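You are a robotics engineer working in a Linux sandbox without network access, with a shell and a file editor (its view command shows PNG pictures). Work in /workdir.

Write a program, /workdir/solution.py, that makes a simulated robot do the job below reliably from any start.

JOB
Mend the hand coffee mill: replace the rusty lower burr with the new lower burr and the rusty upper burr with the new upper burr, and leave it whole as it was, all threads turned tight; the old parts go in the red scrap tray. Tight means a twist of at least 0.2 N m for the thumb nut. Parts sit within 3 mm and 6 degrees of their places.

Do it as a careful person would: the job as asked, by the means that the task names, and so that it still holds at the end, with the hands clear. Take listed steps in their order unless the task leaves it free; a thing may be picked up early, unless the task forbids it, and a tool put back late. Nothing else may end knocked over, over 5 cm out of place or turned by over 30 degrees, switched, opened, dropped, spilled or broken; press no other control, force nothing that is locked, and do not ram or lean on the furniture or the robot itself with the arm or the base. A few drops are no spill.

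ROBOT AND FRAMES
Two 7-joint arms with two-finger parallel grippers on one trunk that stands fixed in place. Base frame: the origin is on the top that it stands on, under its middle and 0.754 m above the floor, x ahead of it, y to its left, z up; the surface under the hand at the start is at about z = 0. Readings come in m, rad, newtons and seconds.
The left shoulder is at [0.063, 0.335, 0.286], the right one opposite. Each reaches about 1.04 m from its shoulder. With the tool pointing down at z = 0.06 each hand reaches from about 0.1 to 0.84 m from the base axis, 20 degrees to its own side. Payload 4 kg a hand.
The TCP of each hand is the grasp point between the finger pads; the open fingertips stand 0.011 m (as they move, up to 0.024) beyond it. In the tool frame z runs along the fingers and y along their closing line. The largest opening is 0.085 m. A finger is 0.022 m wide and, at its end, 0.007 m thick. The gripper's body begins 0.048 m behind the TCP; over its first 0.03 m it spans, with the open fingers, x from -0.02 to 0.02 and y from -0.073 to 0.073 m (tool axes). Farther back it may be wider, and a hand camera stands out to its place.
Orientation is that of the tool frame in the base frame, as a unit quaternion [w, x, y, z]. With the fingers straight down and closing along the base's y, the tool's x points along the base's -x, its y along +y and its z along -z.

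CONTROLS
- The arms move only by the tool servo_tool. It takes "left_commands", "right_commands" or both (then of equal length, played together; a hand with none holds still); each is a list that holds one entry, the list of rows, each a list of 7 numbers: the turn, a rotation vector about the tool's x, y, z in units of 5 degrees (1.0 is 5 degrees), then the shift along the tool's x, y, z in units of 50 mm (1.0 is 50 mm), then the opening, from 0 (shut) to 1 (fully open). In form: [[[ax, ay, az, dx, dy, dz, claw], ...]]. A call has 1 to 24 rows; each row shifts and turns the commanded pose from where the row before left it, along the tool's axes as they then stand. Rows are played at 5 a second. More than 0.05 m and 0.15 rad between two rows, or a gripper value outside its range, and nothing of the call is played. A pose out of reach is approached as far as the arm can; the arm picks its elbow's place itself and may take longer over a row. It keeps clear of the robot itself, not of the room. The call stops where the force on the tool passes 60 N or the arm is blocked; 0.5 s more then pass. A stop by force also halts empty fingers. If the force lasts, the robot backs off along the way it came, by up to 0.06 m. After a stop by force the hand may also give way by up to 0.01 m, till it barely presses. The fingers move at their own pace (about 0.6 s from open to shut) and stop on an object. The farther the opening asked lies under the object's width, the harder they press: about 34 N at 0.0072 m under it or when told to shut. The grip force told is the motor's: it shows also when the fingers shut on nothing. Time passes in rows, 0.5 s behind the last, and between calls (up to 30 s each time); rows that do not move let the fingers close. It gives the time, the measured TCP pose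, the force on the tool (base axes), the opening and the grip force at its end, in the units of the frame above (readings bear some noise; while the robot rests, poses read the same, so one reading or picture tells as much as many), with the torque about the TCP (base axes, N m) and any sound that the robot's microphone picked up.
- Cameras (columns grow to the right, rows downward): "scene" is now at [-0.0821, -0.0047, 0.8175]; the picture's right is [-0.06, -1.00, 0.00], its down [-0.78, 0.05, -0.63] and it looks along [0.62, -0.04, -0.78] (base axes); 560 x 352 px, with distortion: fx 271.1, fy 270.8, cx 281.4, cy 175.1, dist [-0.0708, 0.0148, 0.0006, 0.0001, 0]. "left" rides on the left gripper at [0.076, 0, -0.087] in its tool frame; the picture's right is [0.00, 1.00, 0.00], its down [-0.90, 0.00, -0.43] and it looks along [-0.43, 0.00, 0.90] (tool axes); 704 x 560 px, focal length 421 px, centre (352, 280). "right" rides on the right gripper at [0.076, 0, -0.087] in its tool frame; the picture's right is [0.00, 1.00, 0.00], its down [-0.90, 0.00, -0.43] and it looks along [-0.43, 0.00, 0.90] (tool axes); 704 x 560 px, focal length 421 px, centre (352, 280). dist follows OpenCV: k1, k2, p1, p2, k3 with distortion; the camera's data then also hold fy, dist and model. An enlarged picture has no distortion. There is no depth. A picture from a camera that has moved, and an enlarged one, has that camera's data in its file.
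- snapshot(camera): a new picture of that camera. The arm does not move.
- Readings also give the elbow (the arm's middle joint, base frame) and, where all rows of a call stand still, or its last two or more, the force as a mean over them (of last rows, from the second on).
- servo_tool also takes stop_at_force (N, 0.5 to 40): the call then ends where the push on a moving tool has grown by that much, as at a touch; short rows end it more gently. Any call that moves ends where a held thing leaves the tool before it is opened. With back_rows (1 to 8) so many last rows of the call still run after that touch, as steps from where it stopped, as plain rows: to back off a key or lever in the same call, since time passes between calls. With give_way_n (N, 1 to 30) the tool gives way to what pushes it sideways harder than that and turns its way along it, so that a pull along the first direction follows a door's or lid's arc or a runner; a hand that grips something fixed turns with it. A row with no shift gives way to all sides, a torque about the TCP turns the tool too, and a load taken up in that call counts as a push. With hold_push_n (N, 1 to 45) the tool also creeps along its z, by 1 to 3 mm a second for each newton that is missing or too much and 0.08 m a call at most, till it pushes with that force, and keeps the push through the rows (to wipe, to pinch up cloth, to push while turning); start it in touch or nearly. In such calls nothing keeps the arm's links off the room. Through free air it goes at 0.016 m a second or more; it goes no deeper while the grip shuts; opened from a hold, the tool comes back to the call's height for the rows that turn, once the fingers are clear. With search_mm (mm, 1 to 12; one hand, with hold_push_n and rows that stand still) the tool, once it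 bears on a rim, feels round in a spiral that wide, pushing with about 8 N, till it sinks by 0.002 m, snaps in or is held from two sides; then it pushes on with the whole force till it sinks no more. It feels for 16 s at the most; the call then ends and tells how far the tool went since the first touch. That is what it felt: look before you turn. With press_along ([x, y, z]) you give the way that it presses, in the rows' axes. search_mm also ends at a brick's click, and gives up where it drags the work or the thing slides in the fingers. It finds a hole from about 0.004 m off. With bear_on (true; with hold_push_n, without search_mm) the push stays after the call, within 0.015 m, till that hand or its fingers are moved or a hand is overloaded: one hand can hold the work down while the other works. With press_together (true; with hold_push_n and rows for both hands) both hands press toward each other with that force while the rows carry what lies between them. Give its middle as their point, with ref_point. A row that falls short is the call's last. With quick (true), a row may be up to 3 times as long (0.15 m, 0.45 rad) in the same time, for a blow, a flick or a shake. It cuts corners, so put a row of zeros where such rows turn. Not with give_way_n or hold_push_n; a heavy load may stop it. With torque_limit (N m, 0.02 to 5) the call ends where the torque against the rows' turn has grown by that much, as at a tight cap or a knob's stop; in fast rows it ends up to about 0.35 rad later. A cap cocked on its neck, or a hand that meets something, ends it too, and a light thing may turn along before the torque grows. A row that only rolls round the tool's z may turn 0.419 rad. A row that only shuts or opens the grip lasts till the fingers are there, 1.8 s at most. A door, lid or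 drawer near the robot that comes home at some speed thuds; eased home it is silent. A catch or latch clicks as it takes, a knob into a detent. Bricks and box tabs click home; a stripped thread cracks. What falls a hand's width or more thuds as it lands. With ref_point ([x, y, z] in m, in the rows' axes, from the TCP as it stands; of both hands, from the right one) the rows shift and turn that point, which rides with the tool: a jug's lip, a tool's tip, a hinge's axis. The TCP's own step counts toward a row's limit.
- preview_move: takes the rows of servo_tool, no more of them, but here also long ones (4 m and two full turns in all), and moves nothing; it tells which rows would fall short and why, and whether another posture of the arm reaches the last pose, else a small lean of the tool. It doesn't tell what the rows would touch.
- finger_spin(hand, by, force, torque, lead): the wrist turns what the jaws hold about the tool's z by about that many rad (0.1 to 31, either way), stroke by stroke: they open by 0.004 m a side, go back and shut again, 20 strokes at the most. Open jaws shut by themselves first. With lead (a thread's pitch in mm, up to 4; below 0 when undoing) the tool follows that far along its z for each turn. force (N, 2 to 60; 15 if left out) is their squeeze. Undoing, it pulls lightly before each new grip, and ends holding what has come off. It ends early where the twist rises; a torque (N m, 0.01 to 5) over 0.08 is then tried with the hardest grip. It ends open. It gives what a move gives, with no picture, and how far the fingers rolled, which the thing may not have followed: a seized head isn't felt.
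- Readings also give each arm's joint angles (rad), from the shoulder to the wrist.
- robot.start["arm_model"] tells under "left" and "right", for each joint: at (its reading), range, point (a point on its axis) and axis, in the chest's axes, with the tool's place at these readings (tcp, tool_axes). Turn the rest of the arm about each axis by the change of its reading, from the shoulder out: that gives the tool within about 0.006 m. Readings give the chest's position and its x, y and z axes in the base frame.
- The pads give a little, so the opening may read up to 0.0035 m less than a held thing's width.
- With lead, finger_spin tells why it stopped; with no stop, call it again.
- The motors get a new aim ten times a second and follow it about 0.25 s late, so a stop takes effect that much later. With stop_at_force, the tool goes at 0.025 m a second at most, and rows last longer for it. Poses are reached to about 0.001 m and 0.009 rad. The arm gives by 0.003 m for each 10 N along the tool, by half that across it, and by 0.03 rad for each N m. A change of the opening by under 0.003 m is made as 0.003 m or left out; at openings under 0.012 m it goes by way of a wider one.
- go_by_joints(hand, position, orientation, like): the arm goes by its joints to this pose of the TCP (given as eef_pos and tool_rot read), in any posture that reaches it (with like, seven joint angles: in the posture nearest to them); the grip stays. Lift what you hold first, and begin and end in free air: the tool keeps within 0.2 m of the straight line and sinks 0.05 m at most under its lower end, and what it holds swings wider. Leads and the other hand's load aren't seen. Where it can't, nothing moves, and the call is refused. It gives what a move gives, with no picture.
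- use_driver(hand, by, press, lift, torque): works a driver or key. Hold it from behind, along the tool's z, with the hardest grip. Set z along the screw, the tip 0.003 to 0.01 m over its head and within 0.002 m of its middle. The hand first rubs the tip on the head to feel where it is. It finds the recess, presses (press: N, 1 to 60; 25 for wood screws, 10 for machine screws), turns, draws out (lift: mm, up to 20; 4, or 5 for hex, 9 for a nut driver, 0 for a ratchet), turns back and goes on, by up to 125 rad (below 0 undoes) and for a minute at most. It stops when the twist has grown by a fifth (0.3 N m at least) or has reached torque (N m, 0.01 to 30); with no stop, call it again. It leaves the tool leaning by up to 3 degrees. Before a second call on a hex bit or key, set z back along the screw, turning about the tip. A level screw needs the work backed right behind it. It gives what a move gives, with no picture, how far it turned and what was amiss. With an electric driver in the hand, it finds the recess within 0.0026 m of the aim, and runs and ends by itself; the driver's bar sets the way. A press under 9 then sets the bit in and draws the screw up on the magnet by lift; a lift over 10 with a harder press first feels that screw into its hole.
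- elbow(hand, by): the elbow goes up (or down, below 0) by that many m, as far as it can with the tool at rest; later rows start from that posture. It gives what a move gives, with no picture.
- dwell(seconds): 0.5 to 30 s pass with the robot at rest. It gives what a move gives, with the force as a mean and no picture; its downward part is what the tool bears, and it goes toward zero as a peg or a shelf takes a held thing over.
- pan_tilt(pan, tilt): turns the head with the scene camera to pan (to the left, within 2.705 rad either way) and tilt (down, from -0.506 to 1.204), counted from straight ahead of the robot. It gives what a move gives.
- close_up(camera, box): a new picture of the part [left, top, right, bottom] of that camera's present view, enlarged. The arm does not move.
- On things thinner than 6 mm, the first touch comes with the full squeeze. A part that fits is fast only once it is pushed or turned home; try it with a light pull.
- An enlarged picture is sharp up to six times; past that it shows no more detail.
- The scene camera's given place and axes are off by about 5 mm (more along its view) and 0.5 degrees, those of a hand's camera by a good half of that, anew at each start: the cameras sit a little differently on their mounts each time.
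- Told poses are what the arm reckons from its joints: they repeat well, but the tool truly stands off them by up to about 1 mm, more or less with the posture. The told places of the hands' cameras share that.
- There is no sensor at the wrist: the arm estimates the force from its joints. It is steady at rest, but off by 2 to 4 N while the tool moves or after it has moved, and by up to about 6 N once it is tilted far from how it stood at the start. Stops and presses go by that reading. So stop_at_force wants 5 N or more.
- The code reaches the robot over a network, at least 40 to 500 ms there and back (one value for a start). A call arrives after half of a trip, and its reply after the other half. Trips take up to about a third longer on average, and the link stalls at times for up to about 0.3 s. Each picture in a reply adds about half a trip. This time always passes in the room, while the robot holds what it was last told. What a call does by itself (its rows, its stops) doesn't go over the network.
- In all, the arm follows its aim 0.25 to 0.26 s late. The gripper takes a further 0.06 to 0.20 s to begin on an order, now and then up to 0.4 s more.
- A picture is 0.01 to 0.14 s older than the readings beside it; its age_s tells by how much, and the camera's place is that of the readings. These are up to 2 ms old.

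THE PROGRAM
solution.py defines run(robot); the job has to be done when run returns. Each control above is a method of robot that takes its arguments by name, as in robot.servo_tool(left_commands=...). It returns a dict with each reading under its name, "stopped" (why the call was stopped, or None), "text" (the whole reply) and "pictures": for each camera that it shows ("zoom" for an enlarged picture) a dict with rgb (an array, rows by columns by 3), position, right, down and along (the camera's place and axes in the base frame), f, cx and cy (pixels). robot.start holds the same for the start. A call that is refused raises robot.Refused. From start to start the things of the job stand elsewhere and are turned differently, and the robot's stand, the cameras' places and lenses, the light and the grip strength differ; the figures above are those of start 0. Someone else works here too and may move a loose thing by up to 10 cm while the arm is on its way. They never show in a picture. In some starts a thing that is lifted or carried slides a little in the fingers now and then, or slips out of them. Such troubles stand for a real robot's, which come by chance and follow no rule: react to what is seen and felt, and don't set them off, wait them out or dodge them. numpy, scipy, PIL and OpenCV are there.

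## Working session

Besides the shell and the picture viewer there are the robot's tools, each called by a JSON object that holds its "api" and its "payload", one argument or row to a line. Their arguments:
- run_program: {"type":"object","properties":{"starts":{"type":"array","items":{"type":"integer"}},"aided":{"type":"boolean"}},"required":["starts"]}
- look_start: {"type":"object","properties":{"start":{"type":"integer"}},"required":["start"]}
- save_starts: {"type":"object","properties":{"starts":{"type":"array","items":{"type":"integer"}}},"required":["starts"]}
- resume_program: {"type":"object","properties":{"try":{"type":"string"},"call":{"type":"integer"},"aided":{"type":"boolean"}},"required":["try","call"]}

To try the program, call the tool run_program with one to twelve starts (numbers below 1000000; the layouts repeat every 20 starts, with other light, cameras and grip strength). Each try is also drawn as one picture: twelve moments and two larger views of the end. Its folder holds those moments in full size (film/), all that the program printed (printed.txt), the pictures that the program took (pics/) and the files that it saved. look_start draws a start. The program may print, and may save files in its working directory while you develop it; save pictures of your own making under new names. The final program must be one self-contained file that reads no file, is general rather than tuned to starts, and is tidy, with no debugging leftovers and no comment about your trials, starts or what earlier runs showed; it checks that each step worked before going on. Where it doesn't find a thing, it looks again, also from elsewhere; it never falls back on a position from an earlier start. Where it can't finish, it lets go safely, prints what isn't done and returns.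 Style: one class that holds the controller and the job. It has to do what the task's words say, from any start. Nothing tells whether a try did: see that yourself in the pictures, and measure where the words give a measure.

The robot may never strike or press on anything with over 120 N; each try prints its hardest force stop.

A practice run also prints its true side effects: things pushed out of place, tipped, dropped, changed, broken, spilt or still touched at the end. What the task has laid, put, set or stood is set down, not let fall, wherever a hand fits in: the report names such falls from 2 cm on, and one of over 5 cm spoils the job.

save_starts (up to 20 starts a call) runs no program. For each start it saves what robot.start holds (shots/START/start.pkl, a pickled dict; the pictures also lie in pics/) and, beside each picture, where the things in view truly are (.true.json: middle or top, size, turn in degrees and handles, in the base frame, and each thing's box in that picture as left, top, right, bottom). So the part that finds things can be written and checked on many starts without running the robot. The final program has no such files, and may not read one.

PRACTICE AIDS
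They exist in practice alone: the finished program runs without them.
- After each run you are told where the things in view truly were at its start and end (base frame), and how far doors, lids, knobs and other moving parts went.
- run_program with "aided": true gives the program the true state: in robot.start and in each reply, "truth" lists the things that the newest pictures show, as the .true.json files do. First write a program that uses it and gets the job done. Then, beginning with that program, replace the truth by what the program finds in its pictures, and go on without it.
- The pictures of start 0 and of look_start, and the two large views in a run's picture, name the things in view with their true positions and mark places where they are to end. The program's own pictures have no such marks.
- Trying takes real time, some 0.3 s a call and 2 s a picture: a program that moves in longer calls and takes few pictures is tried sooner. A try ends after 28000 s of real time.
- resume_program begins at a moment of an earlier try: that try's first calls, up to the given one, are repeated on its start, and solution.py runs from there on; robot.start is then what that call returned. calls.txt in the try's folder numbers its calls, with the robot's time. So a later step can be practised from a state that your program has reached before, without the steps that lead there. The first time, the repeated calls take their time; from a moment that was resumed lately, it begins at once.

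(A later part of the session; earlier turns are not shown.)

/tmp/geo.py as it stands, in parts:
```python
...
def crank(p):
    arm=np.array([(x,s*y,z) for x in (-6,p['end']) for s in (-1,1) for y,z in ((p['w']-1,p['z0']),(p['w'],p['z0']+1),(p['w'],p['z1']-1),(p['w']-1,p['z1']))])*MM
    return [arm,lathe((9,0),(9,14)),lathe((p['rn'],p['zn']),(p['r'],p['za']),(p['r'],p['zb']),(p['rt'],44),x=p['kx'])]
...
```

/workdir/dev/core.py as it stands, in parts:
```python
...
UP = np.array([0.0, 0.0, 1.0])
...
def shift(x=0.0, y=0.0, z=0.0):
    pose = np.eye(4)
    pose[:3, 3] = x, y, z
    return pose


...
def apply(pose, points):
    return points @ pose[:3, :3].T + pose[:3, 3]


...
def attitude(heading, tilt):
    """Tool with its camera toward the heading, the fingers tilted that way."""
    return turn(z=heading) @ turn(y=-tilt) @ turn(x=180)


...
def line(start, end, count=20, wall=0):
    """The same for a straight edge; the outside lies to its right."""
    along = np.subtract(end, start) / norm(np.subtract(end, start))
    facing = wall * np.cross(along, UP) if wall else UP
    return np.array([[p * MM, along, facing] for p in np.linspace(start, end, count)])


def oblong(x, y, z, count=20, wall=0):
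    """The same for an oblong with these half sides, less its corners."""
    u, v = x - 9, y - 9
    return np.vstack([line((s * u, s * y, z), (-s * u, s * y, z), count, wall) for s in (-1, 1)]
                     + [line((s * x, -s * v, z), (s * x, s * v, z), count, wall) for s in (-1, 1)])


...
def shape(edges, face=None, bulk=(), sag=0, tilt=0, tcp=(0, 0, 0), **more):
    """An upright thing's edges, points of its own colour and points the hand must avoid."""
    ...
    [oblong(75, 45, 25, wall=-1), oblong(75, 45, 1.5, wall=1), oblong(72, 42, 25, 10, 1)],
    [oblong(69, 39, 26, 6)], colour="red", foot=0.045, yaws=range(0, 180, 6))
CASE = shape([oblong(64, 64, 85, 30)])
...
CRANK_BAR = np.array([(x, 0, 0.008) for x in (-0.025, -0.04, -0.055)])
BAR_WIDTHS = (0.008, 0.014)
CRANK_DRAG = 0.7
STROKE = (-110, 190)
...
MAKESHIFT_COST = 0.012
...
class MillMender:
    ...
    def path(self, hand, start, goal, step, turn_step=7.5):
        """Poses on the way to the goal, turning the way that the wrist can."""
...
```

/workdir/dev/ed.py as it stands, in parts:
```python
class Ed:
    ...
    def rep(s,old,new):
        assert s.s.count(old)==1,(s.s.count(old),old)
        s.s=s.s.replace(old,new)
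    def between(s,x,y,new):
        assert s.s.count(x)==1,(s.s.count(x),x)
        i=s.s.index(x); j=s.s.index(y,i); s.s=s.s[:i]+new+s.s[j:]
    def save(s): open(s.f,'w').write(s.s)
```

```bash
cd /workdir && sed -n 760,1120p dev/core.py
```

```text
    def looks_like(self, view, name, kind, pose, share=0.35):
        """Whether a shape fitted on the bench has the colour, and a burr the teeth, it should."""
        if name.startswith("new") and kind.lean % 180 == 0:
            toothed = ("lower" in name) == (kind.lean == 0)
            top = kind.bulk[:, 2].max() if kind.lean else 0.012
            if (self.teeth(view, pose @ shift(z=top)) > 0.007) != toothed:
                return False
        return self.coloured(view, kind, pose) > share

    def recognise(self, hand, name, guess, place):
        """Take a close look at the guessed pose and note the thing if it is about there."""
        kind = SHAPES[name]
        view = self.close_up(hand, apply(guess, kind.edges[:, 0]))
        poses = (self.seated_poses if place == "mill" else self.resting_poses)(name, guess)
        spin = 4.0 if len(kind.yaws) > 1 else 0.0
        fits = [self.fit([view], kind, p, 0.007, self.height_doubt, 0.2 + lean_of(p) / 8, spin)
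                for p in poses]
        if place == "mill":
            fits[1:] = [fit for fit in fits[1:] if fit[1] > 0.75]
        pose, support = max(fits, key=lambda fit: fit[1])
        share = 0.1 if support > 0.6 else 0.3
        deceptive = kind is CRANK or (place == "mill" and name not in ("base", "hopper"))
        if support < (0.56 if deceptive else 0.45) or (
                place == "bench" and not self.looks_like(view, name, kind, pose, share)):
            return False
        self.note(name, pose, "mill" if place == "mill" else "bench")
        return True

    def pick_out(self, view, name, within=np.inf):
        """Find a thing in a picture of the bench, among the patches that are nothing else."""
        kind = SHAPES[name]
        place = "mill" if name == self.landmark() else "bench"
        level = BOARD_TOP + (kind.seat if place == "mill" else 0)
        for guess in self.spots(view, kind, level)[:4]:
            near = norm((guess - self.pose.get(name, guess))[:2, 3]) < within
            if self.board is not None:
                near &= norm(self.beyond_board(guess[:3, 3])) < 0.1
            if near and self.recognise(view.hand, name, guess, place):
                return True
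        return False

    def review(self, view):
        """Catch up with loose things in the picture that are no longer where they were."""
        for name in self.things_at("bench"):
            kind, pose = SHAPES[name], self.pose[name]
            visible = self.in_sight(view, apply(pose, kind.face)).mean() > 0.6
            if visible and self.coloured(view, kind, pose) < 0.5:
                self.pick_out(view, name, within=0.14)

    def overviews(self, hand, *first):
        """Pictures of the bench from above, over one place after another."""
        side = SIDE[hand]
        for x, y, heading in (*first, (0.45, 0.12 * side, 0), (0.5, 0.42 * side, -90 * side),
                              (0.5, 0.1 * side, -90 * side), (0.62, 0.2 * side, 0)):
            self.look_at(hand, np.array([x, y, 0]), heading, 25, 0.52)
            yield self.snapshot(hand)

    def search(self, hand, *names):
        """Look over the bench till one of the things shows."""
        for view in self.overviews(hand):
            if any(self.pick_out(view, name) for name in names):
                return view
        raise RuntimeError(f"the {names[0]} is nowhere to be seen")

    def vacant(self, point):
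        """Whether a loose part can be had there: on or near the board, and not in the mill."""
        return (np.abs(apply(inv(self.pose["base"]), point)[:2]).max() > 0.081
                and norm(self.beyond_board(point)) < 0.085 and point[0] > self.fence())

    def try_rest(self, views, name, rest, guess, lean):
        """Fit a way of lying to two pictures. Gives its merit, the way of lying and the pose.

        Of two that look alike, the one nearer to how the part was last known to lie counts more.
        """
        spin = 8.0 if len(rest.yaws) > 1 else 0.0
        pose, _ = self.fit(views, rest, guess, 0.012, 0.006, lean, spin)
        pose, support = self.fit(views, rest, pose, 0.003, 0.002, 4.0, spin)
        if not (-0.003 < pose[2, 3] < 0.035 and self.vacant(pose[:3, 3])
                and max(self.in_sight(view, apply(pose, rest.bulk)).mean() for view in views) > 0.7
                and self.looks_like(views[0], name, rest, pose)):
            return -np.inf, rest, pose
        support -= 0.002 * max(0, lean_of(pose) - 5)
        if support < 0.47:
            return support - 0.47, rest, pose
        shown = len(self.showing(rest, (inv(pose) @ self.camera(views[1]))[:3, 3]))
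        likeness = (self.pose[name] @ self.shape[name].lying)[:3, 2] @ (pose @ rest.lying)[:3, 2]
        return (support - 0.42 + 0.03 * likeness) * shown, rest, pose

    def how_it_lies(self, views, name, rests):
        """Note the way of lying that the pictures bear out best, if they bear out any."""
        random = np.random.default_rng(0)
        tries = [self.try_rest(views, name, rest, pose, 4.0) for rest in rests
                 for pose in self.spots(views[0], rest, BOARD_TOP / 2)[:max(3, len(rest.yaws))]]
        for _ in range(4):
            tries = sorted(tries, key=lambda item: -item[0])[:3]
            tries += [self.try_rest(views, name, rest, nudge(pose, by * MM, angles), 10.0)
                      for merit, rest, pose in tries if merit > -0.12
                      for by, angles in random.normal(0, 8, (3, 2, 3))]
        merit, rest, pose = max(tries, key=lambda item: item[0], default=(0, None, None))
        if merit > 0:
            self.shape[name] = rest if rest.lean else SHAPES[name]
            self.note(name, pose if rest.lean else pose @ rest.lying, "bench")
        return merit > 0

    def examine(self, hand, name):
        """Seek a fallen part on the bench; tell whether two views show which way up it lies."""
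        part, last = SHAPES[name], self.bulk(name).mean(0)
        rests = [fallen(part, *rest) for rest in ((), *part.rests)]
        room = ring(1.5 * np.abs(rests[0].bulk).max() / MM, 20)[:, 0]
        known = [self.pose[other][:3, 3] for other in self.pose if other not in (name, "tray")]
        self.stand_by(OTHER[hand])
        for view in self.overviews(hand, (*last[:2], HEADING[hand])):
            view.cover = apply(self.pose["base"], BASE_COVER)
            self.pick_out(view, "tray")
            spots = [p[:3, 3] for rest in rests for p in self.spots(view, rest, BOARD_TOP / 2)]
            enough = len(known) + 3
            for spot in sorted(filter(self.vacant, spots), key=lambda spot: norm(spot - last)):
                if norm(known - spot, axis=1).min() < 0.025 or len(known) == enough:
                    continue
                known.append(spot)
                views = []
                for tilt in (25, 55):
                    self.look_at(hand, spot, HEADING[hand], tilt, 0.48)
                    views.append(varied(self.close_up(hand, spot + room), cover=view.cover))
                if self.how_it_lies(views, name, rests):
                    return True
        return False

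    def track_down(self, hand, name):
        """Find a part after a mishap. If it is on neither side of the bench, it is on the mill."""
        seat = self.seat(name) @ turn(z=yaw_of(self.pose[name]))
        if self.off_axis(self.pose[name]) < 0.08:
            self.stand_by(OTHER[hand])
            self.travel(hand, self.raised(hand, self.usual_grip(hand, SHAPES[name], seat)))
            if self.recognise(hand, name, seat, "mill"):
                return
        if not self.examine(hand, name) and not self.examine(OTHER[hand], name):
            self.note(name, seat, "mill")

    def awry(self, name):
        """Whether a loose part has toppled, or lies propped up on another thing."""
        kind, heights = self.shape[name], self.bulk(name)[:, 2]
        raised = min(np.abs(heights - apply(pose, kind.bulk)[:, 2]).max()
                     for pose in self.resting_poses(name, self.pose[name]))
        return self.place[name] != "mill" and (kind is not SHAPES[name] or raised > 0.012)

    def find(self, hand, name, lookout):
        """Measure a thing from the lookout, which moves with it; search if it is not there."""
        for _ in range(4):
            if name in self.pose:
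                before = self.pose[name].copy()
                self.travel(hand, lookout())
                if self.recognise(hand, name, before, self.place[name]):
                    if norm((self.pose[name] - before)[:3, 3]) < 0.008:
                        return
                    continue
                if self.pick_out(self.snapshot(hand), name):
                    continue
            self.search(hand, name, *([self.landmark()] if self.place[name] == "mill" else []))
        raise RuntimeError(f"the {name} could not be measured")

    def calibrate(self, hand, attitudes):
        """Learn how the camera sits on the hand by measuring the hopper from several sides."""
        slopes, places = [], []
        for heading, tilt in attitudes:
            self.find(hand, "hopper", lambda: self.viewpoint(
                hand, self.bulk("hopper").mean(0), heading, tilt, 0.2 + 0.0007 * tilt))
            view = self.last_view
            pose, _ = self.fit([view], HOPPER, self.pose["hopper"], rise=0.01)
            rim = apply(pose, HOPPER.face).mean(0)
            axes, ray = view.told[:3, :3], apply(inv(view.told), rim)
            slopes.append(np.column_stack([
                -axes, axes @ np.cross(np.eye(3), np.radians(ray)), np.eye(3)[:, :2]]))
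            places.append(rim - (BOARD_TOP + HOPPER.seat + HOPPER.face[0, 2]) * UP)
        doubt = np.array([0.003] * 3 + [0.3] * 3 + [10.0] * 2)
        system = np.vstack([*slopes, np.diag(0.0005 / doubt)])
        error = np.linalg.lstsq(system, np.concatenate([*places, np.zeros(8)]), rcond=None)[0]
        self.camera_error[hand] = shift(*error[:3]) @ turn(*error[3:6])
        self.note_axis(error[6:])
        self.pose["hopper"] = self.seat("hopper")

    def best_turned(self, views, kind, pose, yaws, slide):
        """The best fit of a shape whose yaw is not known."""
        fits = [self.fit(views, kind, pose @ turn(z=yaw), slide, spin=5.0) for yaw in yaws]
        pose, support = max(fits, key=lambda fit: fit[1])
        if support < 0.3:
            raise RuntimeError("the mill and its board could not be made out")
        return pose

    def top_view(self, hand):
        """A picture of the mill from straight above."""
        seat = self.seat("crank")
        self.travel(hand, self.viewpoint(hand, seat[:3, 3], HEADING[hand], 25, 0.26))
        return self.close_up(hand, apply(seat, ring(60, 12)[:, 0]))

    def measure_crank(self, hand):
        """The yaw of the crank under the thumb nut."""
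        seat, view = self.seat("crank"), self.top_view(hand)
        yaw = yaw_of(self.best_turned([view], CRANK_ARM, seat, range(0, 360, 3), 0.0007))
        self.pose["crank"] = seat @ turn(z=yaw)
        return yaw

    def survey(self):
        """Find the mill, calibrate both cameras on it, and find all else on the bench."""
        views = []
        for hand, attitudes in (
                ("right", ((-70, 0), (160, 0), (45, 0), (70, 50))),
                ("left", ((0, 50), (30, 0), (-90, 0), (-90, 50)))):
            self.stand_by(OTHER[hand])
            views.append(self.search(hand, "hopper"))
            self.calibrate(hand, attitudes)
        self.height_doubt = 0.0008
        self.board = self.best_turned(views, BOARD, self.seat("base"), range(-20, 21, 5), 0.03)
        case = self.best_turned(views, CASE, self.seat("base"), range(-45, 45, 5), 0.003)
        self.pose["base"] = self.seat("base") @ turn(z=yaw_of(case))
        self.search("left", "tray")
        self.stand_by("left")
        self.crank_yaw = self.measure_crank("right")
        for name in ("new lower burr", "new upper burr"):
            self.search("right", name)
        return True

    # -------------------------------------------------------------- planning

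    def obstacles(self, name):
        """Points of all other things, of the space under the mill's overhangs, which a hand
        cannot enter from above, and of a fence round the unseen space before the trunk."""
        fence = [(self.fence(), y, 0.28) for y in np.arange(-0.26, 0.27, 0.04)]
        tall = np.vstack([fence, *(self.bulk(part) for part in self.things_at("mill"))])
        return np.vstack([*(tall * (1, 1, k) for k in np.arange(0.1, 1.05, 0.1)),
                          *(self.bulk(other) for other in self.pose if other != name)])

    def clearance(self, tool, opening, obstacles):
        """Room round the hand; less than none where it would cut into a thing, board or table."""
        low, high = self.hand_boxes(opening)
        local = apply(inv(tool), obstacles)
        near = ((local > low.min(0) - AMPLE_ROOM) & (local < high.max(0) + AMPLE_ROOM)).all(1)
        local = local[near, None]
        room = np.maximum(low - local, local - high).max(2).min(initial=AMPLE_ROOM)
        grid = np.stack(np.meshgrid(*[np.linspace(0, 1, 4)] * 3), -1).reshape(-1, 1, 3)
        points = apply(tool, low + grid * (high - low))
        ground = BOARD_TOP * (norm(self.beyond_board(points), axis=-1) < 0.003)
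        return room + 3 * min((points[..., 2] - ground).min(), 0)

    def cramped(self, hand, tool):
        obstacles = self.obstacles(self.held and self.held.name)
        return self.clearance(tool, self.opening[hand], obstacles) < 0.005

    def strain(self, hand, tool):
        """How far a pose is beyond what the arm reaches with ease."""
        wrist = self.from_shoulder(hand, apply(tool, -WRIST_TO_TCP * UP))
        span = np.clip(norm(wrist), 0.28, 0.7)
        droop = np.arccos((span ** 2 + FOREARM ** 2 - UPPER_ARM ** 2) / (2 * span * FOREARM))
        hinge = np.cross(UP, wrist)
        forearm = Rotation.from_rotvec(droop * hinge / norm(hinge)).apply(wrist / norm(wrist))
        x, y, z = forearm @ tool[:3, :3]
        bend, roll = np.arctan2(np.hypot(x, y), z), abs(np.arctan2(y, x))
        return abs(norm(wrist) - span) + max(0, -wrist[0]) + 0.1 * max(0, bend - 1.9, roll - 2.88)

    def ease(self, hand, tool, opening, obstacles):
        return self.clearance(tool, opening, obstacles) - self.strain(hand, tool)

    @staticmethod
    def usual_grip(hand, kind, pose):
        """The tool pose that takes a part with room all round it."""
        round_about = HEADING[hand] - yaw_of(pose) if len(kind.yaws) == 1 else 0
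        return pose @ turn(z=round_about) @ kind.grip

    def best_grip(self, hand, name):
        """The tool pose that takes a part most easily, shunning attitudes that have just failed.

        For a part that lies hemmed in it can be a makeshift: tilted, turned about or moved along.
        """
        kind, pose = self.shape[name], self.pose[name]
        usual = self.usual_grip(hand, kind, pose)
        if self.place[name] == "mill":
            return usual
        if len(kind.yaws) > 1:
            grips = [(usual, 0), (usual @ turn(z=180), MAKESHIFT_COST)]
        else:
            grips = [(pose @ turn(z=yaw) @ inv(pose) @ usual, 2e-5 * abs(yaw))
                     for yaw in range(-180, 180, 10)]
        if name == "crank":
            bar = pose @ kind.lying
            along = np.degrees(np.arctan2(bar[1, 0], bar[0, 0]))
            grips += [(shift(*point + 0.019 * UP) @ attitude(along + flip, 0), MAKESHIFT_COST)
                      for point in apply(bar, CRANK_BAR) for flip in (0, 180)]
        pinch = shift(z=fingertip(kind.width) - 0.007)
        grips += [(shift(z=0.002) @ grip @ pinch @ turn(y=tilt) @ inv(pinch),
                   MAKESHIFT_COST + 0.2 * cost + 2e-5 * abs(tilt))
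                  for grip, cost in grips for tilt in MAKESHIFT_TILTS]
        obstacles = self.obstacles(name)

        def merit(grip, cost):
            likeness = [1 - norm(turn_of(inv(tool) @ grip)) / 45 for tool in self.mishap_tools]
            return (self.ease(hand, grip, kind.opening, obstacles) - cost
                    - MISHAP_COST * np.maximum(likeness, 0).sum())
        return max(grips, key=lambda item: merit(*item))[0]

    def hover(self, hand, name):
        """The pose over a part from which it is measured and then taken."""
        grip = self.best_grip(hand, name)
        lowest = self.safe_height() if self.place[name] == "mill" else 0
        return shift(z=max(0.06, lowest - grip[2, 3])) @ grip

    def destination(self, hand, name, goal):
        """The pose in which the held part is to be put down."""
        kind = self.shape[name]
        upright = turn(z=self.crank_yaw + CRANK_DRAG if kind is CRANK else HEADING[hand])
        if goal == "mill":
            return self.seat(name) @ upright @ turn(y=kind.sag)
        if goal == "tray":
            tray = self.pose["tray"]
            tray = tray @ turn(z=180 * (abs(wrap(yaw_of(tray) - HEADING[hand])) > 90))
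            taken = sum((inv(tray) @ self.pose[part])[0, 3] for part in self.things_at("tray"))
            return tray @ shift(-0.034 if taken > 0 else 0.034, 0, TRAY_FLOOR + 0.006) @ turn(y=13)
        yaws = range(0, 360, 45) if self.upset else [0]
        return self.free_spot(hand, name, [upright @ turn(z=yaw) for yaw in yaws])

    def free_spot(self, hand, name, attitudes):
        """A pose on the board where the held part and all loose ones are easy to take.

        A part that may topple or roll when it is let go gets more room.
        """
        kind, obstacles = self.shape[name], self.obstacles(name)
        gap, inset = (0.05, 0.02) if self.upset else (0.022, 0.008)
        plan = cKDTree(obstacles[:, :2])
        wish = self.pose["base"][:3, 3] + (-0.08, kind.aside * SIDE[hand], 0)
        grips = [(self.best_grip(hand, other), SHAPES[other].opening)
                 for other in self.things_at("bench") if other != "tray"]
        filled = [Delaunay(self.bulk(other)[:, :2]) for other in self.pose if other != name]
        spots = [shift(*wish + (x, y, 0))
                 for x in np.arange(-0.04, 0.19, 0.02) for y in np.arange(-0.16, 0.17, 0.02)]
        spots = [s for s in spots if all(area.find_simplex(s[:2, 3]) < 0 for area in filled)]

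        def room(pose):
            outline = apply(pose, kind.bulk)
            return (min(plan.query(outline[:, :2])[0].min(), gap)
                    - 2 * norm(self.beyond_board(outline, inset), axis=1).max()
                    - 0.05 * norm(pose[:3, 3] - wish))

        def merit(pose):
            outline = apply(pose, kind.bulk)
            return (room(pose) + sum(self.clearance(*grip, outline) for grip in grips)
                    + min(self.ease(hand, tool, kind.opening, obstacles)
                          for tool in (self.carrying(pose), pose @ kind.grip)))
        roomy = [pose for turned in attitudes
                 for pose in sorted((spot @ turned for spot in spots), key=room)[-40:]]
        return max(roomy, key=merit)

    def carrying(self, pose):
        """The tool pose that brings the held part into that pose."""
        return pose @ inv(self.held.pose)

    def stand_off(self, pose):
        """The pose from which the camera sees a destination past the held part."""
        tool = self.carrying(pose @ shift(-SHAPES[self.held.name].back))
        return shift(z=self.safe_height() - tool[2, 3]) @ tool

    # -------------------------------------------------------------- handling
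```

```bash
cd /workdir && sed -n 1120,1440p dev/core.py; cat dev/tail.py dev/mk.sh dev/ed.py
```

```text
    def close_in(self, hand, name):
        """Bring the open fingers down round a part."""
        grip = self.best_grip(hand, name)
        drop = (self.hover(hand, name) - grip)[2, 3] - 0.015
        self.travel(hand, shift(z=drop) @ grip)
        self.feel(hand, (grip - self.aim[hand])[2, 3], [drop - 0.008])
        if (self.tool(hand) - grip)[2, 3] > 0.004:
            raise RuntimeError(f"the fingers met something above the {name}")
        return grip

    def grip(self, hand, name):
        self.fingers(hand, 0.0)
        widths = [self.shape[name].width, *(BAR_WIDTHS if name == "crank" and self.upset else ())]
        if np.abs(np.subtract(widths, self.width(hand))).min() > 0.0036:
            raise RuntimeError(f"the fingers did not close on the {name}")

    def take(self, hand, name):
        """Grip and lift a part. A toppled one is to be put down a quarter turn nearer upright,
        one in a makeshift grip as it lay, but where there is more room."""
        kind, part = self.shape[name], SHAPES[name]
        grip = self.close_in(hand, name)
        hold = inv(grip) @ self.pose[name]
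        if len(kind.yaws) == 1:
            hold = hold @ turn(z=yaw_of(inv(kind.grip @ hold)))
        if self.place[name] == "mill":
            self.home.setdefault(name, self.pose[name][:2, 3].copy())
        if self.place[name] == "mill" and name == "thumb nut":
            self.unscrew(hand)
            grip = self.tool(hand)
        else:
            self.grip(hand, name)
        unusual = kind.grip @ hold
        if norm(turn_of(unusual)) > 10 or norm(unusual[:3, 3]) > 0.01:
            self.upset = True
        elif kind.lean > 90:
            self.shape[name] = fallen(part, part.midway, *part.rests[0][1:])
        else:
            self.shape[name] = part
        x, _, z = (inv(self.tool(hand)) @ grip)[:3, 3]
        self.note_grip(hand, name, shift(x, 0, z) @ hold @ kind.lying @ inv(self.shape[name].lying))
        self.lift(hand)

    def lift(self, hand):
        """Raise the held part off the bench, or up and off the shaft."""
        name = self.held.name
        on_shaft = self.off_axis(self.pose[name]) < ON_SHAFT
        rise = (SHAFT_TOP + 0.008 if on_shaft else BOARD_TOP + 0.03) - self.pose[name][2, 3]
        if rise > 0 and not self.feel(hand, rise, force=16):
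            self.let_go(hand)
            raise RuntimeError(f"the {name} caught on something")

    def let_go(self, hand, room=None):
        kind = self.shape[self.held.name]
        self.note_release()
        self.fingers(hand, self.width(hand) + (room or kind.opening - kind.width))

    def measure_hold(self, hand):
        """See how the part really sits in the fingers; tell whether that is about as it was."""
        name = self.held.name
        kind, before = self.shape[name], self.bulk(name)
        view = self.close_up(hand, before)
        view.cover = None
        for doubts in ((0.002, 0.001, 1.5), (0.008, 0.008, 10.0)):
            pose, support = self.fit([view], kind, self.pose[name], *doubts)
            if support > 0.55:
                self.held.pose = inv(view.tool) @ pose
                self.pose[name] = pose
                return norm(self.bulk(name) - before, axis=1).max() < 0.006
        return False

    def lower(self, hand, level, ledges=()):
        """Lower the held part until it bears; give how far it stays above the level."""
        name = self.held.name
        height = self.pose[name][2, 3]
        self.feel(hand, level - 0.003 - height, [z - height for z in (level, *ledges)], force=6)
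        return self.pose[name][2, 3] - level

    def set_down(self, hand, pose, room=None):
        self.travel(hand, shift(z=0.05) @ self.carrying(pose))
        if self.lower(hand, pose[2, 3]) > (0.02 if self.upset else 0.004):
            raise RuntimeError(f"something is in the way of the {self.held.name}")
        self.let_go(hand, room)
        self.move(hand, shift(z=0.04) @ self.aim[hand])

    def thread_on(self, hand, pose):
        """Lower the held part over the shaft onto its seat, feeling for the way where it catches.

        Just before the fit gets close, the arm's sideways error is made up for.
        """
        name = self.held.name
        self.travel(hand, shift(z=SHAFT_TOP + 0.014 - pose[2, 3]) @ self.carrying(pose))
        entry = SHAFT_TOP + 0.005 if SHAPES[name].snug else pose[2, 3] + 0.014
        if self.feel(hand, entry - self.pose[name][2, 3]):
            self.move(hand, shift(*(pose - self.pose[name])[:2, 3], -0.001) @ self.aim[hand])
        ledges = SHAFT_TOP, SHAFT_SHOULDER, pose[2, 3] + 0.008
        for catches in range(5):
            if self.lower(hand, pose[2, 3], ledges) < 0.004:
                self.let_go(hand)
                return
            if catches:
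                down = self.aim[hand][:3, :3].T @ -UP
                self.play(hand, [self.aim[hand]] * 3,
                          hold_push_n=6, search_mm=4, press_along=down.tolist())
                self.aim[hand] = self.tool(hand)
                self.move(hand, self.carrying(shift(*(self.pose[name] - pose)[:3, 3]) @ pose))
            else:
                self.measure_hold(hand)
        raise RuntimeError(f"the {name} did not go onto its seat")

    def put(self, hand, name, goal):
        def lookout():
            return self.stand_off(self.destination(hand, name, goal))
        if goal == "bench":
            self.travel(hand, self.raised(hand, lookout()))
            self.review(self.snapshot(hand))
        else:
            self.find(hand, "tray" if goal == "tray" else self.landmark(), lookout)
        if not self.measure_hold(hand) and goal == "mill" and self.attempt < ATTEMPTS / 2:
            raise RuntimeError(f"the {name} has shifted in the fingers")
        pose = self.destination(hand, name, goal)
        if goal == "mill":
            self.thread_on(hand, pose)
        else:
            self.set_down(hand, pose, room=0.005 if goal == "tray" else None)

    # --------------------------------------------------------- the thumb nut

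    def stroke(self, hand, start, end, **options):
        """Take a new grip on the nut at one heading and turn it to the other."""
        self.fingers(hand, NUT.opening)
        self.roll(hand, self.heading(hand, self.aim[hand]) - start)
        self.grip(hand, "thumb nut")
        free = self.roll(hand, start - end, THREAD_PITCH, **options)
        self.nut_gap += THREAD_PITCH * (self.heading(hand, self.tool(hand)) - start) / 360
        self.nut_gap = float(np.clip(self.nut_gap, 0, THREAD_LENGTH))
        return free

    def unscrew(self, hand):
        """Undo the nut until a light pull lifts it."""
        for _ in range(12):
            self.stroke(hand, *STROKE)
            before = self.aim[hand]
            if self.nut_gap == THREAD_LENGTH:
                if self.feel(hand, 0.006, [0.003]):
                    return
                self.move(hand, before)
        raise RuntimeError("the thumb nut does not come off")

    def bears(self, hand, twist):
        """Turn the nut on slowly and let go; tell whether it bore that twist."""
        self.reading = self.robot.finger_spin(
            hand=hand, by=1.5, force=30, torque=twist, lead=THREAD_PITCH / MM)
        self.aim[hand], self.opening[hand] = self.tool(hand), NUT.opening
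        return "torque asked for" in self.reading["text"]

    def tighten(self, hand):
        """Run the nut down its thread in long strokes and turn it tight."""
        self.close_in(hand, "thumb nut")
        for _ in range(10):
            stopped = not self.stroke(hand, *STROKE[::-1], torque_limit=0.3)
            if (stopped or not self.nut_gap) and all(self.bears(hand, twist) for twist in TWISTS):
                return
        raise RuntimeError("the thumb nut does not get tight")

    def nut_in_hopper(self, hand):
        """On which side of the shaft the thumb nut hides the hopper's dark throat, if it does."""
        self.opening[hand] = NUT.opening
        view = self.top_view(hand)
        rings = np.array([*(ring(r, 38, 120) for r in (8, 10, 12, 14)), ring(43.5, 54, 120, 1)])
        pixels = self.project(view, apply(self.seat("hopper"), rings[:, :, 0]))
        *throat, rim = np.exp(self.sample(view.image, pixels)) @ (1, 0, -1)
        brass = np.mean(throat, axis=0) / np.median(rim)
        x, y, _ = np.clip(brass - np.median(brass) - 0.1, 0, 0.2) @ rings[-1, :, 2]
        if np.median(brass) < 0.7 and np.hypot(x, y) > 0.7:
            return np.degrees(np.arctan2(y, x))
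        return None

    def fish_out(self, hand):
        """Tell whether the hopper is seen empty; else take the thumb nut from it to the bench."""
        name, self.upset = "thumb nut", True
        if not self.held:
            side = self.nut_in_hopper(hand)
            if side is None:
                return True
            for jostled in ("housing", "hopper"):
                self.home[jostled] = self.seat(jostled)[:2, 3]
            backward = abs(wrap(side - self.bearing(hand, self.aim[hand]))) > 90
            grip = (self.seat("hopper") @ turn(z=side) @ shift(0.004 + self.attempt % 2 * 0.008)
                    @ shift(z=0.042) @ attitude(180 * backward, 0))
            self.opening[hand] = NUT.width + 0.005
            self.travel(hand, shift(z=0.08) @ grip)
            self.feel(hand, -0.08, [0.06, 0.07, 0.08], force=6)
            self.fingers(hand, 0.0)
            if self.width(hand) < 0.013:
                raise RuntimeError(f"the fingers did not close on the {name}")
            self.shape[name] = fallen(NUT, 90, (0, 0, 9), 28, 2, 0)
            self.note_grip(hand, name, inv(self.shape[name].grip))
            self.lift(hand)
        self.put(hand, name, "bench")
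        return False

    # --------------------------------------------------------------- the job

    def misfit(self, name):
        """How far the middle of a part is from its place on the mill, in tolerances."""
        yaw, middle = (self.crank_yaw, CRANK_MIDDLE) if name == "crank" else (0, np.zeros(3))
        miss = apply(self.pose[name], middle) - apply(self.seat(name) @ turn(z=yaw), middle)
        return norm(miss[:2]) / PLACE_TOLERANCE

    def back_off(self, hand):
        """After a mishap, take the hand straight up from whatever it was doing."""
        if self.held:
            self.lift(hand)
            return
        if self.opening[hand] == 0:
            self.fingers(hand, self.width(hand) + 0.01)
        if self.aim[hand][2, 3] < self.safe_height():
            self.feel(hand, 0.04, force=16)

    def hand_for(self, name, usual):
        """The hand that holds a part; else the usual one, unless the part lies beyond the mill."""
        if self.held:
            return self.held.hand
        aside = SIDE[usual] * (self.bulk(name).mean(0)[1] - self.pose["base"][1, 3])
        return OTHER[usual] if self.place[name] != "mill" and aside < -0.03 else usual

    def bring(self, hand, name, goal):
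        """Tell whether a part is seen at its goal (mill, tray or bench); else take it there."""
        if self.upset and not self.held:
            self.track_down(self.hand_for(name, hand), name)
        hand = self.hand_for(name, hand)
        if not self.held:
            self.stand_by(OTHER[hand])
            self.opening[hand] = self.shape[name].opening
            self.upset = self.upset and self.awry(name)
            if not self.upset:
                self.find(hand, name, lambda: self.hover(hand, name))
                strictness = min(0.9, 0.35 + 0.15 * self.attempt)
                if self.place[name] == goal and (goal != "mill" or self.misfit(name) < strictness):
                    return True
            self.take(hand, name)
        self.put(hand, name, "bench" if self.upset else goal)
        return False

    def fasten(self, hand, name):
        """Tighten the thumb nut, and see how far that has dragged the crank along."""
        if not self.bring(hand, name, "mill"):
            return False
        self.tighten(hand)
        self.measure_crank(hand)
        return True

    def withdraw(self):
        """Put down what is still held and take the hands clear."""
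        if self.held:
            self.put(self.held.hand, self.held.name, "bench")
        for hand in (self.busy, OTHER[self.busy]):
            self.stand_by(hand)
        return True

    def persist(self, action, *details):
        """Repeat an action until it tells that it is done, backing off after each mishap.

        Gives "done", "failed", or "nut in hopper" if that stands in the action's way.
        """
        self.mishap_tools = []
        for self.attempt in range(ATTEMPTS):
            try:
                if self.mishap:
                    self.mishap = False
                    self.back_off(self.busy)
                    astray = "thumb nut" in details and not self.held
                    if astray and self.nut_in_hopper(self.busy) is not None:
                        return "nut in hopper"
                if action(*details):
                    return "done"
            except (RuntimeError, self.robot.Refused) as error:
                self.mishap = self.upset = True
                self.mishap_tools.append(self.aim[self.busy])
                print(f"Mishap: {error}.")
        return "failed"

    def mend(self):
        moves = [(f"bring the {name} to the {goal}", self.bring, hand, name, goal)
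                 for hand, name, goal in STEPS]
        nut_off, crank_off, hopper_off = moves[:3]
        fishing = ("get the thumb nut out of the hopper", self.fish_out, "right")
        fastening = ("tighten the thumb nut", self.fasten, "right", "thumb nut")
        rebuilding = [hopper_off, *moves[-4:], fastening]
        plan = [("find the mill and the new burrs", self.survey), *moves, fastening]
        setbacks = 0
        while plan and setbacks < 4:
            outcome = self.persist(*plan[0][1:])
            if outcome == "failed":
                break
            if outcome == "nut in hopper":
                plan = [crank_off, fishing, nut_off, *max(plan, rebuilding, key=len)]
            elif plan == [fastening] and self.misfit("hopper") > 1:
                plan = [nut_off, crank_off, *rebuilding]
            elif plan == [fastening] and self.misfit("crank") > 0.8:
                plan = [nut_off, *rebuilding[-3:]]
            else:
                del plan[0]
                continue
            setbacks += 1
        undone = [step[0] for step in plan]
        if self.persist(self.withdraw) != "done":
            undone.append("take the hands clear")
        print(f"Not done: {'; '.join(undone)}." if undone else "The mill is mended.")


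def run(robot):
    MillMender(robot).mend()


# ======================= development logging =======================
import time as _time, traceback as _tb, pickle as _pk, sys as _sys
np.set_printoptions(precision=1, suppress=True, linewidth=250)


_print, _log = print, open("log.txt", "w")


def print(*a):
    _print(*a, file=_log, flush=True)
    if not str(a[0]).startswith((" ", "STEP", "CALIB", "LIES")):
        _print(" ".join(map(str, a))[-260:])


class Proxy:
    def __init__(s, r):
        s.r, s.start, s.Refused, s.n, s.truth, s.t0 = r, r.start, r.Refused, 0, {}, _time.time()

    def __getattr__(s, k):
        def call(**kw):
            o = getattr(s.r, k)(**kw); s.n += 1
            if k in ("snapshot", "close_up"):
                s.truth = {t["name"]: t for t in o.get("truth") or []}
            if k == "dwell":
                print(f"  [{s.n}] dwell F", o["right_contact_force"], "T", o["right_wrist_torque"])
            return o
        return call


TRUE = {"base": "coffee mill base", "housing": "burr housing", "hopper": "bean hopper", "crank": "mill crank", "tray": "red scrap tray"}


def P(p):
    return f"{p[:3, 3] * 1000} lean {lean_of(p):.1f} yaw {yaw_of(p):.1f}"


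class Dev(MillMender):
    def true(s, name):
        t = s.robot.truth.get(TRUE.get(name, name)) or next((v for k, v in s.robot.truth.items() if name in k), None)
        return f" TRUE {t.get('centre')} {t.get('foot_top_z')} yaw {t.get('yaw')} tilt {t.get('tilt')}" if t else ""

    def play(s, hand, poses, **o):
        try:
            return super().play(hand, poses, **o)
        finally:
            s.log(hand, poses[-1])

    def swing(s, hand, goal):
        try:
            return super().swing(hand, goal)
        finally:
            s.log(hand, goal)

    def log(s, hand, goal):
        l, t = s.reading, s.tool(hand)
        f = _sys._getframe(2)
        print(f"  [{s.robot.n}] t{l.get('time')} rt{int(_time.time() - s.robot.t0)} {hand[0]} {f.f_back.f_code.co_name}.{f.f_code.co_name}", t[:3, 3] * 1000, f"h{s.heading(hand, t):.1f}", "e", (t - goal)[:3, 3] * 1000,
              turn_of(t @ inv(goal)), "F", l[hand + "_contact_force"], "Tz", l[hand + "_wrist_torque"][2], "w", l[hand + "_gripper_width"], "j", np.array(l[hand + "_joint angles"]), "el", np.array(l[hand + "_elbow"]) * 100,
              [x[:150] for x in l["text"].split("\n") if not x.startswith(("left_", "right_", "chest", "head", "time", "left j", "right j"))] or "")

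    def view_of(s, hand, picture):
        v = super().view_of(hand, picture)
        v.n = s.robot.n
        VIEWS[v.n] = {k: x for k, x in vars(v).items() if k != "image"}
        VIEWS[v.n]["truth"] = s.robot.truth
        return v

    def fit(s, views, kind, guess, *a, **k):
        pose, sup = super().fit(views, kind, guess, *a, **k)
        if kind.hulls:
            s.cands.append((round(sup, 2), kind.lean, round(yaw_of(pose))))
            return pose, sup
        name = next((n for n, x in SHAPES.items() if x is kind), "board")
        FITS.append(([v.n for v in views], name, guess.copy(), a, k, pose.copy(), sup, dict(s.camera_error), views[0].cover is None))
        if name != "board":
            extra = f" col {s.coloured(views[0], kind, pose):.2f}" + (f" teeth {s.teeth(views[0], pose @ shift(z=0.012)):.4f}" if "burr" in name else "")
            print(f" FIT [{views[0].n}] {name} sup {sup:.2f}{extra} {P(pose)} moved {(pose - guess)[:3, 3] * 1000}" + s.true(name))
        return pose, sup

    cands = []

    def how_it_lies(s, views, name, rests):
        s.cands = []
        t = _time.process_time()
        r = super().how_it_lies(views, name, rests)
        best = {}
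        for c in sorted(s.cands):
            best[c[1]] = c
        LIES.append(([v.n for v in views], name, dict(s.camera_error)))
        print(f"LIES [{views[0].n}] {name} {r} {s.shape[name].lean} {P(s.pose[name])} {list(best.values())} cpu {_time.process_time() - t:.0f}" + s.true(name))
        return r

    def tumble(s, name="crank", times=3):
        rng = np.random.default_rng(int(s.robot.start["pictures"]["scene"]["rgb"].sum()))
        s.persist(s.survey)
        usual = next(h for h, n, g in STEPS if n == name)
        for h, n, g in STEPS:
            if n == name:
                break
            s.persist(s.bring, h, n, g)
        for k in range(times):
            try:
                hand = s.hand_for(name, usual)
                s.stand_by(OTHER[hand])
                s.opening[hand] = SHAPES[name].opening
                s.find(hand, name, lambda: s.hover(hand, name))
                s.take(hand, name)
                r, tilt = rng.choice([0, rng.uniform(0, s.spread)]), rng.uniform(0, 18) * (name == "crank")
                pose = shift(*s.seat(name)[:2, 3] + r * np.array([-0.3, 0.95 * SIDE[usual]]), SHAFT_TOP + 0.03) @ turn(z=s.crank_yaw if name == "crank" else HEADING[hand])
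                pose = pose @ shift(-0.021) @ turn(y=-tilt) @ shift(0.021)
                pose = shift(z=max(0, r - 0.02) * np.sin(np.radians(tilt))) @ pose
                s.travel(hand, s.carrying(pose))
                s.let_go(hand, 0.004)
                s.snapshot(hand)
                print("DROPPED", name, hand, round(r * 1000), round(tilt), s.true(name))
            except (RuntimeError, s.robot.Refused) as error:
                print("RIG FAILED", error)
            s.mishap = s.upset = True
            out = s.persist(s.bring, usual, name, "bench" if k < times - 1 else "mill")
            print("RECOVERED", name, out, s.true(name))
            if out != "done":
                break

    lost = 0
    spread = 0.03

    def examine(s, hand, name):
        r = super().examine(hand, name)
        s.lost = 0 if r else s.lost + 1
        if s.lost >= LOST:
            raise KeyError("lost")
        return r

    drops = ()

    def put(s, hand, name, goal):
        if (name, goal) in s.drops and not s.upset:
            s.drops.remove((name, goal))
            rng = np.random.default_rng(int(s.robot.start["pictures"]["scene"]["rgb"].sum()) + len(s.drops))
            a, r = rng.uniform(*s.sector[hand]), rng.uniform(*s.reach)
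            pose = shift(*s.seat(name)[:2, 3] + r * np.array([np.cos(a), np.sin(a)]), SHAFT_TOP + 0.025) @ turn(z=s.crank_yaw if name == "crank" else HEADING[hand])
            s.travel(hand, s.carrying(pose))
            s.let_go(hand)
            s.snapshot(hand)
            print("DROPPED", name, goal, round(r * 1000), round(np.degrees(a)), s.true(name))
            raise RuntimeError("rig drop")
        return super().put(hand, name, goal)

    def nut_in_hopper(s, hand):
        r = super().nut_in_hopper(hand)
        print("NUT", s.attempt, s.last_view.n, r and round(r), s.true("thumb nut"))
        return r

    def best_turned(s, views, kind, *a):
        n = len(FITS); p = super().best_turned(views, kind, *a)
        print(" TURNED", FITS[-1][1], P(p), sorted({(round(f[6], 2), round(yaw_of(f[5]))) for f in FITS[n:]})[::-1][:5])
        return p

    def calibrate(s, hand, *a):
        super().calibrate(hand, *a)
        e = s.camera_error[hand]
        print("CALIB", hand, e[:3, 3] * 1000, np.round(turn_of(e), 2).tolist(), "mill", P(s.pose["base"]), s.true("hopper"))

    def bears(s, hand, twist):
        r = super().bears(hand, twist)
        text = [x[:70] for x in s.reading["text"].split("\n") if x.startswith(("fingers", "stopped"))]
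        if "truth" in s.robot.start:
            s.snapshot(hand)
        print("TWIST", twist, r, text, "gap", round(s.nut_gap * 1000, 2), [(s.robot.truth.get(k) or {}).get("yaw") for k in ("thumb nut", "mill crank")])
        return r

    def misfit(s, name):
        r = super().misfit(name)
        print(" MISFIT", name, round(r, 2), "axis", P(s.pose["base"]))
        return r

    def persist(s, action, *a):
        print("STEP", action.__name__, a, "call", s.robot.n, "cpu", round(_time.process_time()))
        STATES[s.robot.n] = _pk.dumps({k: v for k, v in vars(s).items() if k not in ("robot", "reading", "first_view", "last_view", "shape")})
        return super().persist(action, *a)


LOST = 99
VIEWS, FITS, STATES, LIES = {}, [], {}, []


def run(robot):
    m = Dev(Proxy(robot))
    try:
        MODE
    except Exception:
        print("ABORT", _tb.format_exc())
    STATES["lies"] = LIES
    _pk.dump((VIEWS, FITS, STATES), open("log.pkl", "wb"))
#!/bin/bash
# mk.sh 'statement'
cd /workdir; python3 - "$1" <<'X'
import sys
open('solution.py','w').write(open('dev/core.py').read()+open('dev/tail.py').read().replace('MODE',sys.argv[1]))
X
python3 -m py_compile solution.py; python3 -m pyflakes dev/core.py 2>/dev/null
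class Ed:
    def __init__(s,f='/workdir/dev/core.py'): s.f=f; s.s=open(f).read()
    def rep(s,old,new):
        assert s.s.count(old)==1,(s.s.count(old),old)
        s.s=s.s.replace(old,new)
    def between(s,x,y,new):
        assert s.s.count(x)==1,(s.s.count(x),x)
        i=s.s.index(x); j=s.s.index(y,i); s.s=s.s[:i]+new+s.s[j:]
    def save(s): open(s.f,'w').write(s.s)
```

```bash
cd /workdir && cp dev/core.py dev/core_029.py && python3 - <<'X'
import sys; sys.path.insert(0,'dev')
from ed import Ed
e=Ed()
e.rep('''    [oblong(69, 39, 26, 6)], colour="red", foot=0.045, yaws=range(0, 180, 6))''',
'''    [oblong(69, 39, 26, 6)], [line((-73, -43 * s, 25), (73, 43 * s, 25), 2) for s in (-1, 1)],
    colour="red", foot=0.045, yaws=range(0, 180, 6))''')
e.rep('''BAR_WIDTHS = (0.008, 0.014)
''','''CRANK_KNOB = np.array([-0.0825, 0.0, 0.033])
CRANK_WIDTHS = (0.008, 0.014, 0.026)
''')
e.rep('''        widths = [self.shape[name].width, *(BAR_WIDTHS if name == "crank" and self.upset else ())]
''','''        widths = CRANK_WIDTHS if name == "crank" and self.upset else self.shape[name].width
''')
e.between('''            bar = pose @ kind.lying
''','''        pinch = shift(z=fingertip''','''            crank = pose @ kind.lying
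            along = np.degrees(np.arctan2(crank[1, 0], crank[0, 0]))
            pinches = [(point, yaw) for point in CRANK_BAR for yaw in (0, 180)]
            pinches += [(CRANK_KNOB, yaw) for yaw in range(0, 360, 45) if not kind.lean]
            grips += [(shift(*apply(crank, point) + 0.019 * UP) @ attitude(along + yaw, 0),
                       1.2 * MAKESHIFT_COST) for point, yaw in pinches]
''')
e.save()
X
awk 'length>100' dev/core.py; sed -n '/def best_grip/,/def hover/p' dev/core.py; grep -n "bulk" dev/core.py | head -60; ls; ls runs 2>/dev/null | tail -12
```

```text
    def best_grip(self, hand, name):
        """The tool pose that takes a part most easily, shunning attitudes that have just failed.

        For a part that lies hemmed in it can be a makeshift: tilted, turned about or moved along.
        """
        kind, pose = self.shape[name], self.pose[name]
        usual = self.usual_grip(hand, kind, pose)
        if self.place[name] == "mill":
            return usual
        if len(kind.yaws) > 1:
            grips = [(usual, 0), (usual @ turn(z=180), MAKESHIFT_COST)]
        else:
            grips = [(pose @ turn(z=yaw) @ inv(pose) @ usual, 2e-5 * abs(yaw))
                     for yaw in range(-180, 180, 10)]
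        if name == "crank":
            crank = pose @ kind.lying
            along = np.degrees(np.arctan2(crank[1, 0], crank[0, 0]))
            pinches = [(point, yaw) for point in CRANK_BAR for yaw in (0, 180)]
            pinches += [(CRANK_KNOB, yaw) for yaw in range(0, 360, 45) if not kind.lean]
            grips += [(shift(*apply(crank, point) + 0.019 * UP) @ attitude(along + yaw, 0),
                       1.2 * MAKESHIFT_COST) for point, yaw in pinches]
        pinch = shift(z=fingertip(kind.width) - 0.007)
        grips += [(shift(z=0.002) @ grip @ pinch @ turn(y=tilt) @ inv(pinch),
                   MAKESHIFT_COST + 0.2 * cost + 2e-5 * abs(tilt))
                  for grip, cost in grips for tilt in MAKESHIFT_TILTS]
        obstacles = self.obstacles(name)

        def merit(grip, cost):
            likeness = [1 - norm(turn_of(inv(tool) @ grip)) / 45 for tool in self.mishap_tools]
            return (self.ease(hand, grip, kind.opening, obstacles) - cost
                    - MISHAP_COST * np.maximum(likeness, 0).sum())
        return max(grips, key=lambda item: merit(*item))[0]

    def hover(self, hand, name):
110:def shape(edges, face=None, bulk=(), sag=0, tilt=0, tcp=(0, 0, 0), **more):
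115:        bulk=np.vstack([*edges, *bulk])[:, 0] @ sagging, sag=sag,
135:        face=face[::len(face) // 24], bulk=np.vstack([hull.points for hull in hulls]),
175:    bulk=[ring(13, 44, 12, x=-83)])
452:            cover=self.bulk(self.held.name) if self.held else None)
641:        return kind.bulk[(kind.bulk @ outward.T).argmax(0)] + 0.008 * outward
659:    def bulk(self, name):
660:        return apply(self.pose[name], self.shape[name].bulk)
685:        return apply(self.board, BOARD.bulk)[:, 0].min() - 0.08
766:            top = kind.bulk[:, 2].max() if kind.lean else 0.012
840:                and max(self.in_sight(view, apply(pose, rest.bulk)).mean() for view in views) > 0.7
868:        part, last = SHAPES[name], self.bulk(name).mean(0)
870:        room = ring(1.5 * np.abs(rests[0].bulk).max() / MM, 20)[:, 0]
903:        kind, heights = self.shape[name], self.bulk(name)[:, 2]
904:        raised = min(np.abs(heights - apply(pose, kind.bulk)[:, 2]).max()
928:                hand, self.bulk("hopper").mean(0), heading, tilt, 0.2 + 0.0007 * tilt))
990:        tall = np.vstack([fence, *(self.bulk(part) for part in self.things_at("mill"))])
992:                          *(self.bulk(other) for other in self.pose if other != name)])
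1094:        filled = [Delaunay(self.bulk(other)[:, :2]) for other in self.pose if other != name]
1100:            outline = apply(pose, kind.bulk)
1106:            outline = apply(pose, kind.bulk)
1184:        kind, before = self.shape[name], self.bulk(name)
1192:                return norm(self.bulk(name) - before, axis=1).max() < 0.006
1348:        aside = SIDE[usual] * (self.bulk(name).mean(0)[1] - self.pose["base"][1, 3])
__pycache__
dev
pics
runs
shots
solution.py
start0
028_start4
028_start58
028_start8
029_start0
029_start1
029_start13
029_start14
029_start2
029_start3
029_start4
029_start58
029_start8
```

```bash
cd /workdir && dev/mk.sh 'globals().update(LOST=2, ATTEMPTS=9); m.tumble()'
```

```text
(no output)
```

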